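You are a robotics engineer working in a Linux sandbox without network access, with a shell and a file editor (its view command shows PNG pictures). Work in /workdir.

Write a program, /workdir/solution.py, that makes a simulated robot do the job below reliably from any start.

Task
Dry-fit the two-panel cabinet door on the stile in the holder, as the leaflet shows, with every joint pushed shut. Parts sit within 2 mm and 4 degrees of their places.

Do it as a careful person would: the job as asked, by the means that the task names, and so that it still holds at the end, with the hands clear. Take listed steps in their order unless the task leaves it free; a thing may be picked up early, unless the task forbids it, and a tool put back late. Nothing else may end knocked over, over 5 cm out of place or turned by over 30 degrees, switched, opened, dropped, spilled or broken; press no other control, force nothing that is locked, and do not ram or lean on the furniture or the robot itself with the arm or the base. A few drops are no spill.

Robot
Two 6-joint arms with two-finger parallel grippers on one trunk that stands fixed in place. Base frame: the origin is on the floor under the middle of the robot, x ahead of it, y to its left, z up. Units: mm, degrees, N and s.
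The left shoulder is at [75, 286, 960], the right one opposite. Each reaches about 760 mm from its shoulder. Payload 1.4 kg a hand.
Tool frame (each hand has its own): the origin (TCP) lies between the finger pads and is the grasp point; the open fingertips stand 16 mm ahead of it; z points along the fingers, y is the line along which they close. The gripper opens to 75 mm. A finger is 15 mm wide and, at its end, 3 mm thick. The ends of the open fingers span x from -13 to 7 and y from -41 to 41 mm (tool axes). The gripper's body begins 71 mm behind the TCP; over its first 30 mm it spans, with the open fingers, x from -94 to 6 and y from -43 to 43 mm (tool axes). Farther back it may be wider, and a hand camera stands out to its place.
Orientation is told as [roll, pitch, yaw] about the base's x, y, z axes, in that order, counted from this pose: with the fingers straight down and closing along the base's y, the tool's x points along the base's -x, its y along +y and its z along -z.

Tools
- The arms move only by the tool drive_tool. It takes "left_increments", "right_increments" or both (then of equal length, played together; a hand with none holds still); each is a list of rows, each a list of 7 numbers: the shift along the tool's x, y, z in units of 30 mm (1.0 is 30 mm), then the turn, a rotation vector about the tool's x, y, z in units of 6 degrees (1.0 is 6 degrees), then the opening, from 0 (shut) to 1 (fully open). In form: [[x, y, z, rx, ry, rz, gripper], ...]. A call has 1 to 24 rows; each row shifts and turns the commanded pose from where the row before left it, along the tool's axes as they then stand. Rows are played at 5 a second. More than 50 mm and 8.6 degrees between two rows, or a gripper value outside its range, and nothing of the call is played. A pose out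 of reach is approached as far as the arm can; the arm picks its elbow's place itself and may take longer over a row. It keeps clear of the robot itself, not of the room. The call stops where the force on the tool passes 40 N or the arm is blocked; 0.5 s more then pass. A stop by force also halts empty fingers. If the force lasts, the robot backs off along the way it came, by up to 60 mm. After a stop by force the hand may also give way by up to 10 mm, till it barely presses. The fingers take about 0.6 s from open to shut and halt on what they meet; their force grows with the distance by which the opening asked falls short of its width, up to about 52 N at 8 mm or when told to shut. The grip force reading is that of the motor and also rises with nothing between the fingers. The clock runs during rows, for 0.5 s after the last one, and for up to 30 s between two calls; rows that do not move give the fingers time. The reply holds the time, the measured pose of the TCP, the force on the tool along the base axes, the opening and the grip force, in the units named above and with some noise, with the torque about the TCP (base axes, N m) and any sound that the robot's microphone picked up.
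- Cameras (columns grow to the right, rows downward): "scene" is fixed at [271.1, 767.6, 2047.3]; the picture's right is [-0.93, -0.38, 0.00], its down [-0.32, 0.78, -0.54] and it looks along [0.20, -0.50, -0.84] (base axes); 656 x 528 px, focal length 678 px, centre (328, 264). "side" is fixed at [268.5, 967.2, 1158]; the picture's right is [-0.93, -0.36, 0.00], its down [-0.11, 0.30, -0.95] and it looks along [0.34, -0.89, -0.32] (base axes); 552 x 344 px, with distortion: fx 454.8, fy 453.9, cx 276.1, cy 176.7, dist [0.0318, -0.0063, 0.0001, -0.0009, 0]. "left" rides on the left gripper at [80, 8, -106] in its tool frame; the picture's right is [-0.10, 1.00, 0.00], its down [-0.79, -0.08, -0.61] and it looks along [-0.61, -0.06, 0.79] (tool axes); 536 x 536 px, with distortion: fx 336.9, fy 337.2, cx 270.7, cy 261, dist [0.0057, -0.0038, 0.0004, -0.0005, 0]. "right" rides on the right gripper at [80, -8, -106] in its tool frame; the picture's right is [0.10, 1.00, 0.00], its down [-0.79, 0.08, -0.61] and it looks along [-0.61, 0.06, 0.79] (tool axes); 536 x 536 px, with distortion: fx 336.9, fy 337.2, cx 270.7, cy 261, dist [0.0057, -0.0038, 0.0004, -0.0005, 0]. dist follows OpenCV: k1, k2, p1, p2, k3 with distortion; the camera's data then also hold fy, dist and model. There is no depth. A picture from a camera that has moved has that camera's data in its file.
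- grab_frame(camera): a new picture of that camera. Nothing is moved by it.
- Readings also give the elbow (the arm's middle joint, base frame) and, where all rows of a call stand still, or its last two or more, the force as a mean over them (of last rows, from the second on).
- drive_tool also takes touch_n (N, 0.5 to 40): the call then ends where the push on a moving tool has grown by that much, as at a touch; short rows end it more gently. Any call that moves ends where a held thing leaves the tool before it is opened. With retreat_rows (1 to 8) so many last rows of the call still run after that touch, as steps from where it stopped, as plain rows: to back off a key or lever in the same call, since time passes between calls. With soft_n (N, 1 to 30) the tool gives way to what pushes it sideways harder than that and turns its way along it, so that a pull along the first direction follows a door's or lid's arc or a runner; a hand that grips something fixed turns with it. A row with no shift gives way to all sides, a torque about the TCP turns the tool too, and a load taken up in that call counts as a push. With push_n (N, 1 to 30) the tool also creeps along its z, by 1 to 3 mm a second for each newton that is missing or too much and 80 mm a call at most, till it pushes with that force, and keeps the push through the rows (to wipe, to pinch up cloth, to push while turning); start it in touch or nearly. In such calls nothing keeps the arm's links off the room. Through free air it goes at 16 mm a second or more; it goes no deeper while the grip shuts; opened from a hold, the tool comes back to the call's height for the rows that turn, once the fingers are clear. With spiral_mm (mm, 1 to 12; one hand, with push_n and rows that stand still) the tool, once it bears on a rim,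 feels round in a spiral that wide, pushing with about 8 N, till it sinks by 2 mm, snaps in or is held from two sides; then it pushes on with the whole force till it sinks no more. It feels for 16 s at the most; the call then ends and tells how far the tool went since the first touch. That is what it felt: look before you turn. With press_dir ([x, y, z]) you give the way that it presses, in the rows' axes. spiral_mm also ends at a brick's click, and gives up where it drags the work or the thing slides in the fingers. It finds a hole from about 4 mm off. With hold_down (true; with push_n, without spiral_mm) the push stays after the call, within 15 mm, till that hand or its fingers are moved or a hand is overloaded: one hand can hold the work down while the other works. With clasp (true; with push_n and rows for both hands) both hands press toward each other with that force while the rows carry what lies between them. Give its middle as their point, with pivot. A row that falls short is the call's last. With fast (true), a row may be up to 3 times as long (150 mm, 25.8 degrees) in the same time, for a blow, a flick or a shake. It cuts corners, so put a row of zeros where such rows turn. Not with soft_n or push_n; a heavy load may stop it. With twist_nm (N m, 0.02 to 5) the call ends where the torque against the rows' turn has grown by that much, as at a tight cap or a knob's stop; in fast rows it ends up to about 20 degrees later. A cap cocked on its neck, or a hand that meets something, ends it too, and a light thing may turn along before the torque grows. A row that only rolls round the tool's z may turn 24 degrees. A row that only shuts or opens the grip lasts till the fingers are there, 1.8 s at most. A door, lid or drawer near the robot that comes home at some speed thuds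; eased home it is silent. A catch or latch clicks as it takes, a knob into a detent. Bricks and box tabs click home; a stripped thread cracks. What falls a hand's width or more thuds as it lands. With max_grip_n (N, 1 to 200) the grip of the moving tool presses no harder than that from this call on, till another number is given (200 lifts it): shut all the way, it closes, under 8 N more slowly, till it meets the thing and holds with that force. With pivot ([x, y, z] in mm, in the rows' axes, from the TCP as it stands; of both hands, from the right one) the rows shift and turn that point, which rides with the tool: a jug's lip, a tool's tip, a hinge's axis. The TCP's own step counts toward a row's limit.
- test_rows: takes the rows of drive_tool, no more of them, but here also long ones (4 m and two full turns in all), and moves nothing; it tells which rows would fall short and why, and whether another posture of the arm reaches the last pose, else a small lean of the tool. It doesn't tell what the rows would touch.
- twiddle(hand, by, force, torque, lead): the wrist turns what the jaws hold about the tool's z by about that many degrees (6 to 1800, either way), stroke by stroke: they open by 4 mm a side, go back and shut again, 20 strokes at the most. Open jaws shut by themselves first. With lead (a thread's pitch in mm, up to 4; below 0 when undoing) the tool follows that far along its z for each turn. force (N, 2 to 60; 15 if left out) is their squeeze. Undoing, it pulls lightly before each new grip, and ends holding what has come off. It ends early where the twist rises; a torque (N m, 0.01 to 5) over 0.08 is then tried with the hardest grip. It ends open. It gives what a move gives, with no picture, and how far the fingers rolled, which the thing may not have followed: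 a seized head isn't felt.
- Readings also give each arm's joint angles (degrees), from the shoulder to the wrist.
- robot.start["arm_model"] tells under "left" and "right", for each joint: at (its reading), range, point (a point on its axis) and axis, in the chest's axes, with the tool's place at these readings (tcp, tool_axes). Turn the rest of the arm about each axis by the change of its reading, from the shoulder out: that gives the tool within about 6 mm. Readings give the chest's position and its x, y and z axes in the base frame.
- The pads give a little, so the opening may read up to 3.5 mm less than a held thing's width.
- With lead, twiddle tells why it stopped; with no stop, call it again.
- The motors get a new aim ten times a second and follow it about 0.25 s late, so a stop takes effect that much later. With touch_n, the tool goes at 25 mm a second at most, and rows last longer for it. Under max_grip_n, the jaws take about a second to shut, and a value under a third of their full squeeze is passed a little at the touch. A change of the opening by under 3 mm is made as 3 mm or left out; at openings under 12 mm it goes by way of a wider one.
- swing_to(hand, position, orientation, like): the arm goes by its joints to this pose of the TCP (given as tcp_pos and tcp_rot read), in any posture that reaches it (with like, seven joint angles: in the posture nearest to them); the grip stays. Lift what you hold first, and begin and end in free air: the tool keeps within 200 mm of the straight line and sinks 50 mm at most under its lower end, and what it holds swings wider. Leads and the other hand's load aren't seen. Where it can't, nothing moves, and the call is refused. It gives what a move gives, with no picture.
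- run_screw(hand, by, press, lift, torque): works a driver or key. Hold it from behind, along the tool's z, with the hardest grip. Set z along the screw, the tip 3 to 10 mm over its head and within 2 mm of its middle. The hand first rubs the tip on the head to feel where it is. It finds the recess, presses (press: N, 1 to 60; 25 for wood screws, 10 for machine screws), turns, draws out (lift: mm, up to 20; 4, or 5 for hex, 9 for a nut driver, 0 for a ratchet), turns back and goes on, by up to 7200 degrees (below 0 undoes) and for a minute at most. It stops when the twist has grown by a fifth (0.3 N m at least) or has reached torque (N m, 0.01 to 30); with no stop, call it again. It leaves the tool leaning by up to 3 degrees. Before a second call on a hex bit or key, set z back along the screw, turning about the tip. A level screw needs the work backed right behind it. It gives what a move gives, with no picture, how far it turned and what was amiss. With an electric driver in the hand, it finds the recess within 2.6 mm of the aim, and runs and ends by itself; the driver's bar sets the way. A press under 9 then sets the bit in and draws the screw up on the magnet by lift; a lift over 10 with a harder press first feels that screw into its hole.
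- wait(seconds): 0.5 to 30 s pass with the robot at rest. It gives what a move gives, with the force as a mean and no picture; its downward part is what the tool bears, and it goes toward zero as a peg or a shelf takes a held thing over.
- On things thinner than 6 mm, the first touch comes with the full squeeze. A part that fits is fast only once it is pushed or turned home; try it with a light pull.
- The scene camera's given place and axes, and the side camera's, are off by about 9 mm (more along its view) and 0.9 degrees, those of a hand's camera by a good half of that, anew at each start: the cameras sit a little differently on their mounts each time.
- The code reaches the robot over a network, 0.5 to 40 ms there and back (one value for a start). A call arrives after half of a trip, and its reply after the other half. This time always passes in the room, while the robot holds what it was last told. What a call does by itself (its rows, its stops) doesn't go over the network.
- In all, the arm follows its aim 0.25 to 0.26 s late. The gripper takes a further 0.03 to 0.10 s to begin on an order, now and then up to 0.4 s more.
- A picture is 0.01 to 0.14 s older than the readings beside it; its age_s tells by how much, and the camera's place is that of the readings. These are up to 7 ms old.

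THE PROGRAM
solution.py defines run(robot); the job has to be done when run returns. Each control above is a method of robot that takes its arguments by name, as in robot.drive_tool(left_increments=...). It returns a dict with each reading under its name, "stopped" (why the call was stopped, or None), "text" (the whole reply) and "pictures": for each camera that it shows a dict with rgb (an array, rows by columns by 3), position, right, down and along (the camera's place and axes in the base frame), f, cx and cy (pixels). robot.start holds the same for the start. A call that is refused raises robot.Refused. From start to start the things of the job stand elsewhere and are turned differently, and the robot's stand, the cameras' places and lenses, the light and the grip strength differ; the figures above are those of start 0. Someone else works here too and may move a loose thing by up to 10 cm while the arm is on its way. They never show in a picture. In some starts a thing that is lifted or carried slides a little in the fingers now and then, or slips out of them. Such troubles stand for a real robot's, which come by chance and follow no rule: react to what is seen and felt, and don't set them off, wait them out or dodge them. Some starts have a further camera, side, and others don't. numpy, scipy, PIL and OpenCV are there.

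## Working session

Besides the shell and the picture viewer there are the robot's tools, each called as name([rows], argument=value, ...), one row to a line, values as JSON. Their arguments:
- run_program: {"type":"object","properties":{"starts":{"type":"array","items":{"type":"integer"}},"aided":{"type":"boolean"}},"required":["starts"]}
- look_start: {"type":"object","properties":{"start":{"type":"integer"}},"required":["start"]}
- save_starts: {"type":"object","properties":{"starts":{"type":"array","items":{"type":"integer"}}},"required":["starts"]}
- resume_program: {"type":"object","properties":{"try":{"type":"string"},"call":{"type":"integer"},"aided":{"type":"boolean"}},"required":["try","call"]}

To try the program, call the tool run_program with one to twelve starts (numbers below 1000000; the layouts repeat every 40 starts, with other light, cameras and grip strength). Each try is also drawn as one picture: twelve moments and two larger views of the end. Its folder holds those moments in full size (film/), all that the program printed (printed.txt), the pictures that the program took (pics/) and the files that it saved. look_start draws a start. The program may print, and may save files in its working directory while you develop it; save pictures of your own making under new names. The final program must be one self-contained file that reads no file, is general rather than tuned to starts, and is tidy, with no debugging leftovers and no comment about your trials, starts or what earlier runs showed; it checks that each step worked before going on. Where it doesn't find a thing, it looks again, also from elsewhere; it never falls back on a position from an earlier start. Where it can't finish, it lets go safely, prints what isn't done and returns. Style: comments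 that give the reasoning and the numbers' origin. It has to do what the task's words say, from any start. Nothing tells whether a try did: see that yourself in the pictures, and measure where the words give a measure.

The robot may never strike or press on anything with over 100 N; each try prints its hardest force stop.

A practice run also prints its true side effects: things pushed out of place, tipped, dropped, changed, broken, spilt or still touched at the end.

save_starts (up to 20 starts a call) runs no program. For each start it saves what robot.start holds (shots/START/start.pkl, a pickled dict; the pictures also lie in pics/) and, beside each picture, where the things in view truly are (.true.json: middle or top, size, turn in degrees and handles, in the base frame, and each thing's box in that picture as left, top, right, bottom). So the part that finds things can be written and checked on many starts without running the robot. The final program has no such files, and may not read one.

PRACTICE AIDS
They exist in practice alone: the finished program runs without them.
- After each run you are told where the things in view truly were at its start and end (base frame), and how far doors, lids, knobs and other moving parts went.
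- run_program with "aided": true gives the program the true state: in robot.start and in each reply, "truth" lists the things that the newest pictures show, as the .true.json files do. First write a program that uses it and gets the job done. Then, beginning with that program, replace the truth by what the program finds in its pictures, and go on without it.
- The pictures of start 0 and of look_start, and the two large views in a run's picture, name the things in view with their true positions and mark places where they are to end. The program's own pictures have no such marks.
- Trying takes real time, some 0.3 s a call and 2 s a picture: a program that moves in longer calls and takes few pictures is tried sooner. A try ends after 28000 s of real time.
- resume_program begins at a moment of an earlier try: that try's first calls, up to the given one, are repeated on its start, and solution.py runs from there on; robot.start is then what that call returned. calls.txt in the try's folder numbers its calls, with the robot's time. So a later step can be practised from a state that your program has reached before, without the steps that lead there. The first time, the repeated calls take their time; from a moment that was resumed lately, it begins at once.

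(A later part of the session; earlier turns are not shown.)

run_program(starts=[2050,2051])

```text
start 2050: the program ran to its end; ended at 1579 s after 967 calls; force stops 0; side effects: none; picture: runs/057_start2050/film.png
truly, at the start (base frame, mm): door stile middle [462.0, 114.0, 750.0], turned -91.0 degrees; narrow rail middle [471.0, 339.0, 750.0], turned -84.0 degrees; wide rail middle [487.0, 417.0, 750.0], turned -94.0 degrees; narrow rail middle [552.0, 557.0, 750.0], turned -112.0 degrees; beech tenon middle [418.0, -165.0, 765.0], turned -112.0 degrees; beech tenon middle [393.0, -226.0, 765.0], turned -112.0 degrees; beech tenon middle [465.0, -184.0, 765.0], turned -112.0 degrees; beech tenon middle [440.0, -245.0, 765.0], turned -112.0 degrees; beech tenon middle [511.0, -203.0, 765.0], turned -112.0 degrees; beech tenon middle [486.0, -264.0, 765.0], turned -112.0 degrees; door panel middle [675.0, -217.0, 818.0], turned -88.0 degrees; door panel middle [731.0, -216.0, 818.0], turned -88.0 degrees; door stile middle [343.0, 134.0, 762.0], turned -91.0 degrees; tenon block middle [452.0, -215.0, 749.0], turned -112.0 degrees
truly, at the end (base frame, mm): door stile middle [597.0, 90.0, 774.0], turned 90.0 degrees; narrow rail middle [597.0, 248.0, 862.0], turned -89.0 degrees; wide rail middle [597.0, 90.0, 862.0], turned -90.0 degrees; narrow rail middle [597.0, -68.0, 862.0], turned 89.0 degrees; beech tenon middle [597.0, 91.0, 796.0], turned -90.0 degrees; beech tenon middle [597.0, 248.0, 797.0], turned -90.0 degrees; beech tenon middle [597.0, 248.0, 928.0], turned -90.0 degrees; beech tenon middle [597.0, -68.0, 797.0], turned -90.0 degrees; beech tenon middle [597.0, -68.0, 927.0], turned -90.0 degrees; beech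 tenon middle [597.0, 91.0, 926.0], turned -90.0 degrees; door panel middle [597.0, 172.0, 861.0], turned -90.0 degrees; door panel middle [597.0, 9.0, 861.0], turned -90.0 degrees; door stile middle [597.0, 90.0, 950.0], turned 90.0 degrees
lower stile: in, to 0.3 mm
lower left tenon: in, to 0.6 mm
lower middle tenon: in, to 0.0 mm
lower right tenon: in, to 0.1 mm
left rail: in, to 0.0 mm
middle rail: in, to 0.2 mm
right rail: in, to 0.2 mm
left panel: in, to 1.3 mm
right panel: in, to 1.2 mm
upper left tenon: in, to 1.4 mm
upper middle tenon: in, to 0.0 mm
upper right tenon: in, to 0.2 mm
upper stile: in, to 0.0 mm
upper stile: in, to 0.0 mm
The door is together.

start 2051: the program ran to its end; ended at 2171 s after 1508 calls; force stops 0; side effects: none; picture: runs/057_start2051/film.png
truly, at the start (base frame, mm): door stile middle [411.0, 77.0, 750.0], turned -80.0 degrees; narrow rail middle [449.0, 354.0, 750.0], turned -81.0 degrees; wide rail middle [531.0, 434.0, 750.0], turned -91.0 degrees; narrow rail middle [531.0, 530.0, 750.0], turned -114.0 degrees; beech tenon middle [398.0, -236.0, 765.0], turned -77.0 degrees; beech tenon middle [413.0, -301.0, 765.0], turned -77.0 degrees; beech tenon middle [447.0, -225.0, 765.0], turned -77.0 degrees; beech tenon middle [462.0, -290.0, 765.0], turned -77.0 degrees; beech tenon middle [496.0, -214.0, 765.0], turned -77.0 degrees; beech tenon middle [510.0, -279.0, 765.0], turned -77.0 degrees; door panel middle [650.0, -252.0, 818.0], turned -123.0 degrees; door panel middle [698.0, -282.0, 818.0], turned -123.0 degrees; door stile middle [656.0, 16.0, 773.0], turned -55.0 degrees; tenon block middle [454.0, -257.0, 749.0], turned -77.0 degrees
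truly, at the end (base frame, mm): door stile middle [411.0, 77.0, 750.0], turned -80.0 degrees; narrow rail middle [597.0, 248.0, 862.0], turned -90.0 degrees; wide rail middle [597.0, 90.0, 862.0], turned 90.0 degrees; narrow rail middle [597.0, -67.0, 862.0], turned 90.0 degrees; beech tenon middle [540.0, 145.0, 750.0], turned 174.0 degrees; beech tenon middle [597.0, 248.0, 797.0], turned 90.0 degrees; beech tenon middle [597.0, 89.0, 797.0], turned -90.0 degrees; beech tenon middle [597.0, -67.0, 797.0], turned -90.0 degrees; beech tenon middle [597.0, 249.0, 926.0], turned 90.0 degrees; beech tenon middle [597.0, 91.0, 927.0], turned -90.0 degrees; door panel middle [597.0, 172.0, 861.0], turned -90.0 degrees; door panel middle [597.0, 8.0, 861.0], turned -90.0 degrees; door stile middle [597.0, 90.0, 774.0], turned -90.0 degrees
lower stile: in, to 1.0 mm
setback: the left arm was stopped: stopped in row 20 (left hand): the held thing left the tool; the commanded pose is now the measured one
lower left tenon: in, to 0.0 mm
lower middle tenon: in, to 0.0 mm
lower right tenon: in, to 0.9 mm
left rail: in, to 0.4 mm
middle rail: in, to 0.0 mm
setback: the rail is not where it should be
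setback: the rail does not go in
setback: the rail does not go in
setback: the rail does not go in
right rail: in, to 1.1 mm
left panel: in, to 1.2 mm
right panel: in, to 1.2 mm
upper left tenon: in, to 0.0 mm
upper middle tenon: in, to 0.0 mm
setback: no grasp gets the tenon into its seat
setback: no grasp gets the tenon into its seat
setback: no grasp gets the tenon into its seat
setback: no grasp gets the tenon into its seat
setback: no grasp gets the tenon into its seat
setback: no grasp gets the tenon into its seat
setback: no grasp gets the tenon into its seat
setback: no grasp gets the tenon into its seat
setback: no grasp gets the tenon into its seat
setback: no grasp gets the tenon into its seat
not done: upper right tenon, upper stile
```

```bash
cd /workdir; cmp solution.py /tmp/final_056.py && echo same; ls -la --time-style=full-iso runs/057_start2050/film.png runs/057_start2051/film.png
```

```text
same
-rw-r--r-- 1 agent agent 1346820 1970-01-01 00:00:00.000000000 +0000 runs/057_start2050/film.png
-rw-r--r-- 1 agent agent 1143144 1970-01-01 00:00:00.000000000 +0000 runs/057_start2051/film.png
```

View /workdir/runs/057_start2051/film.png

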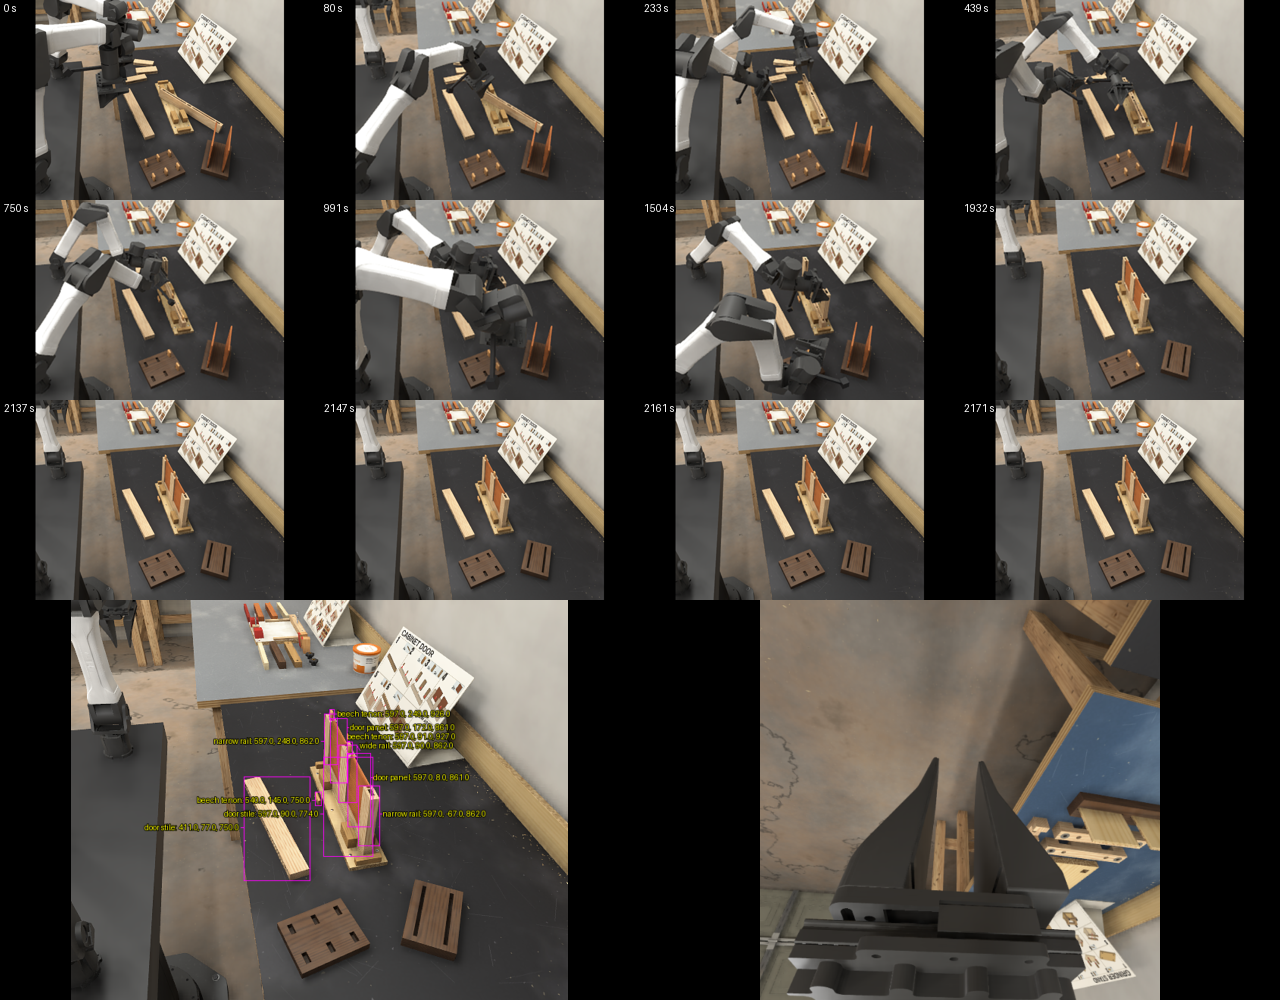

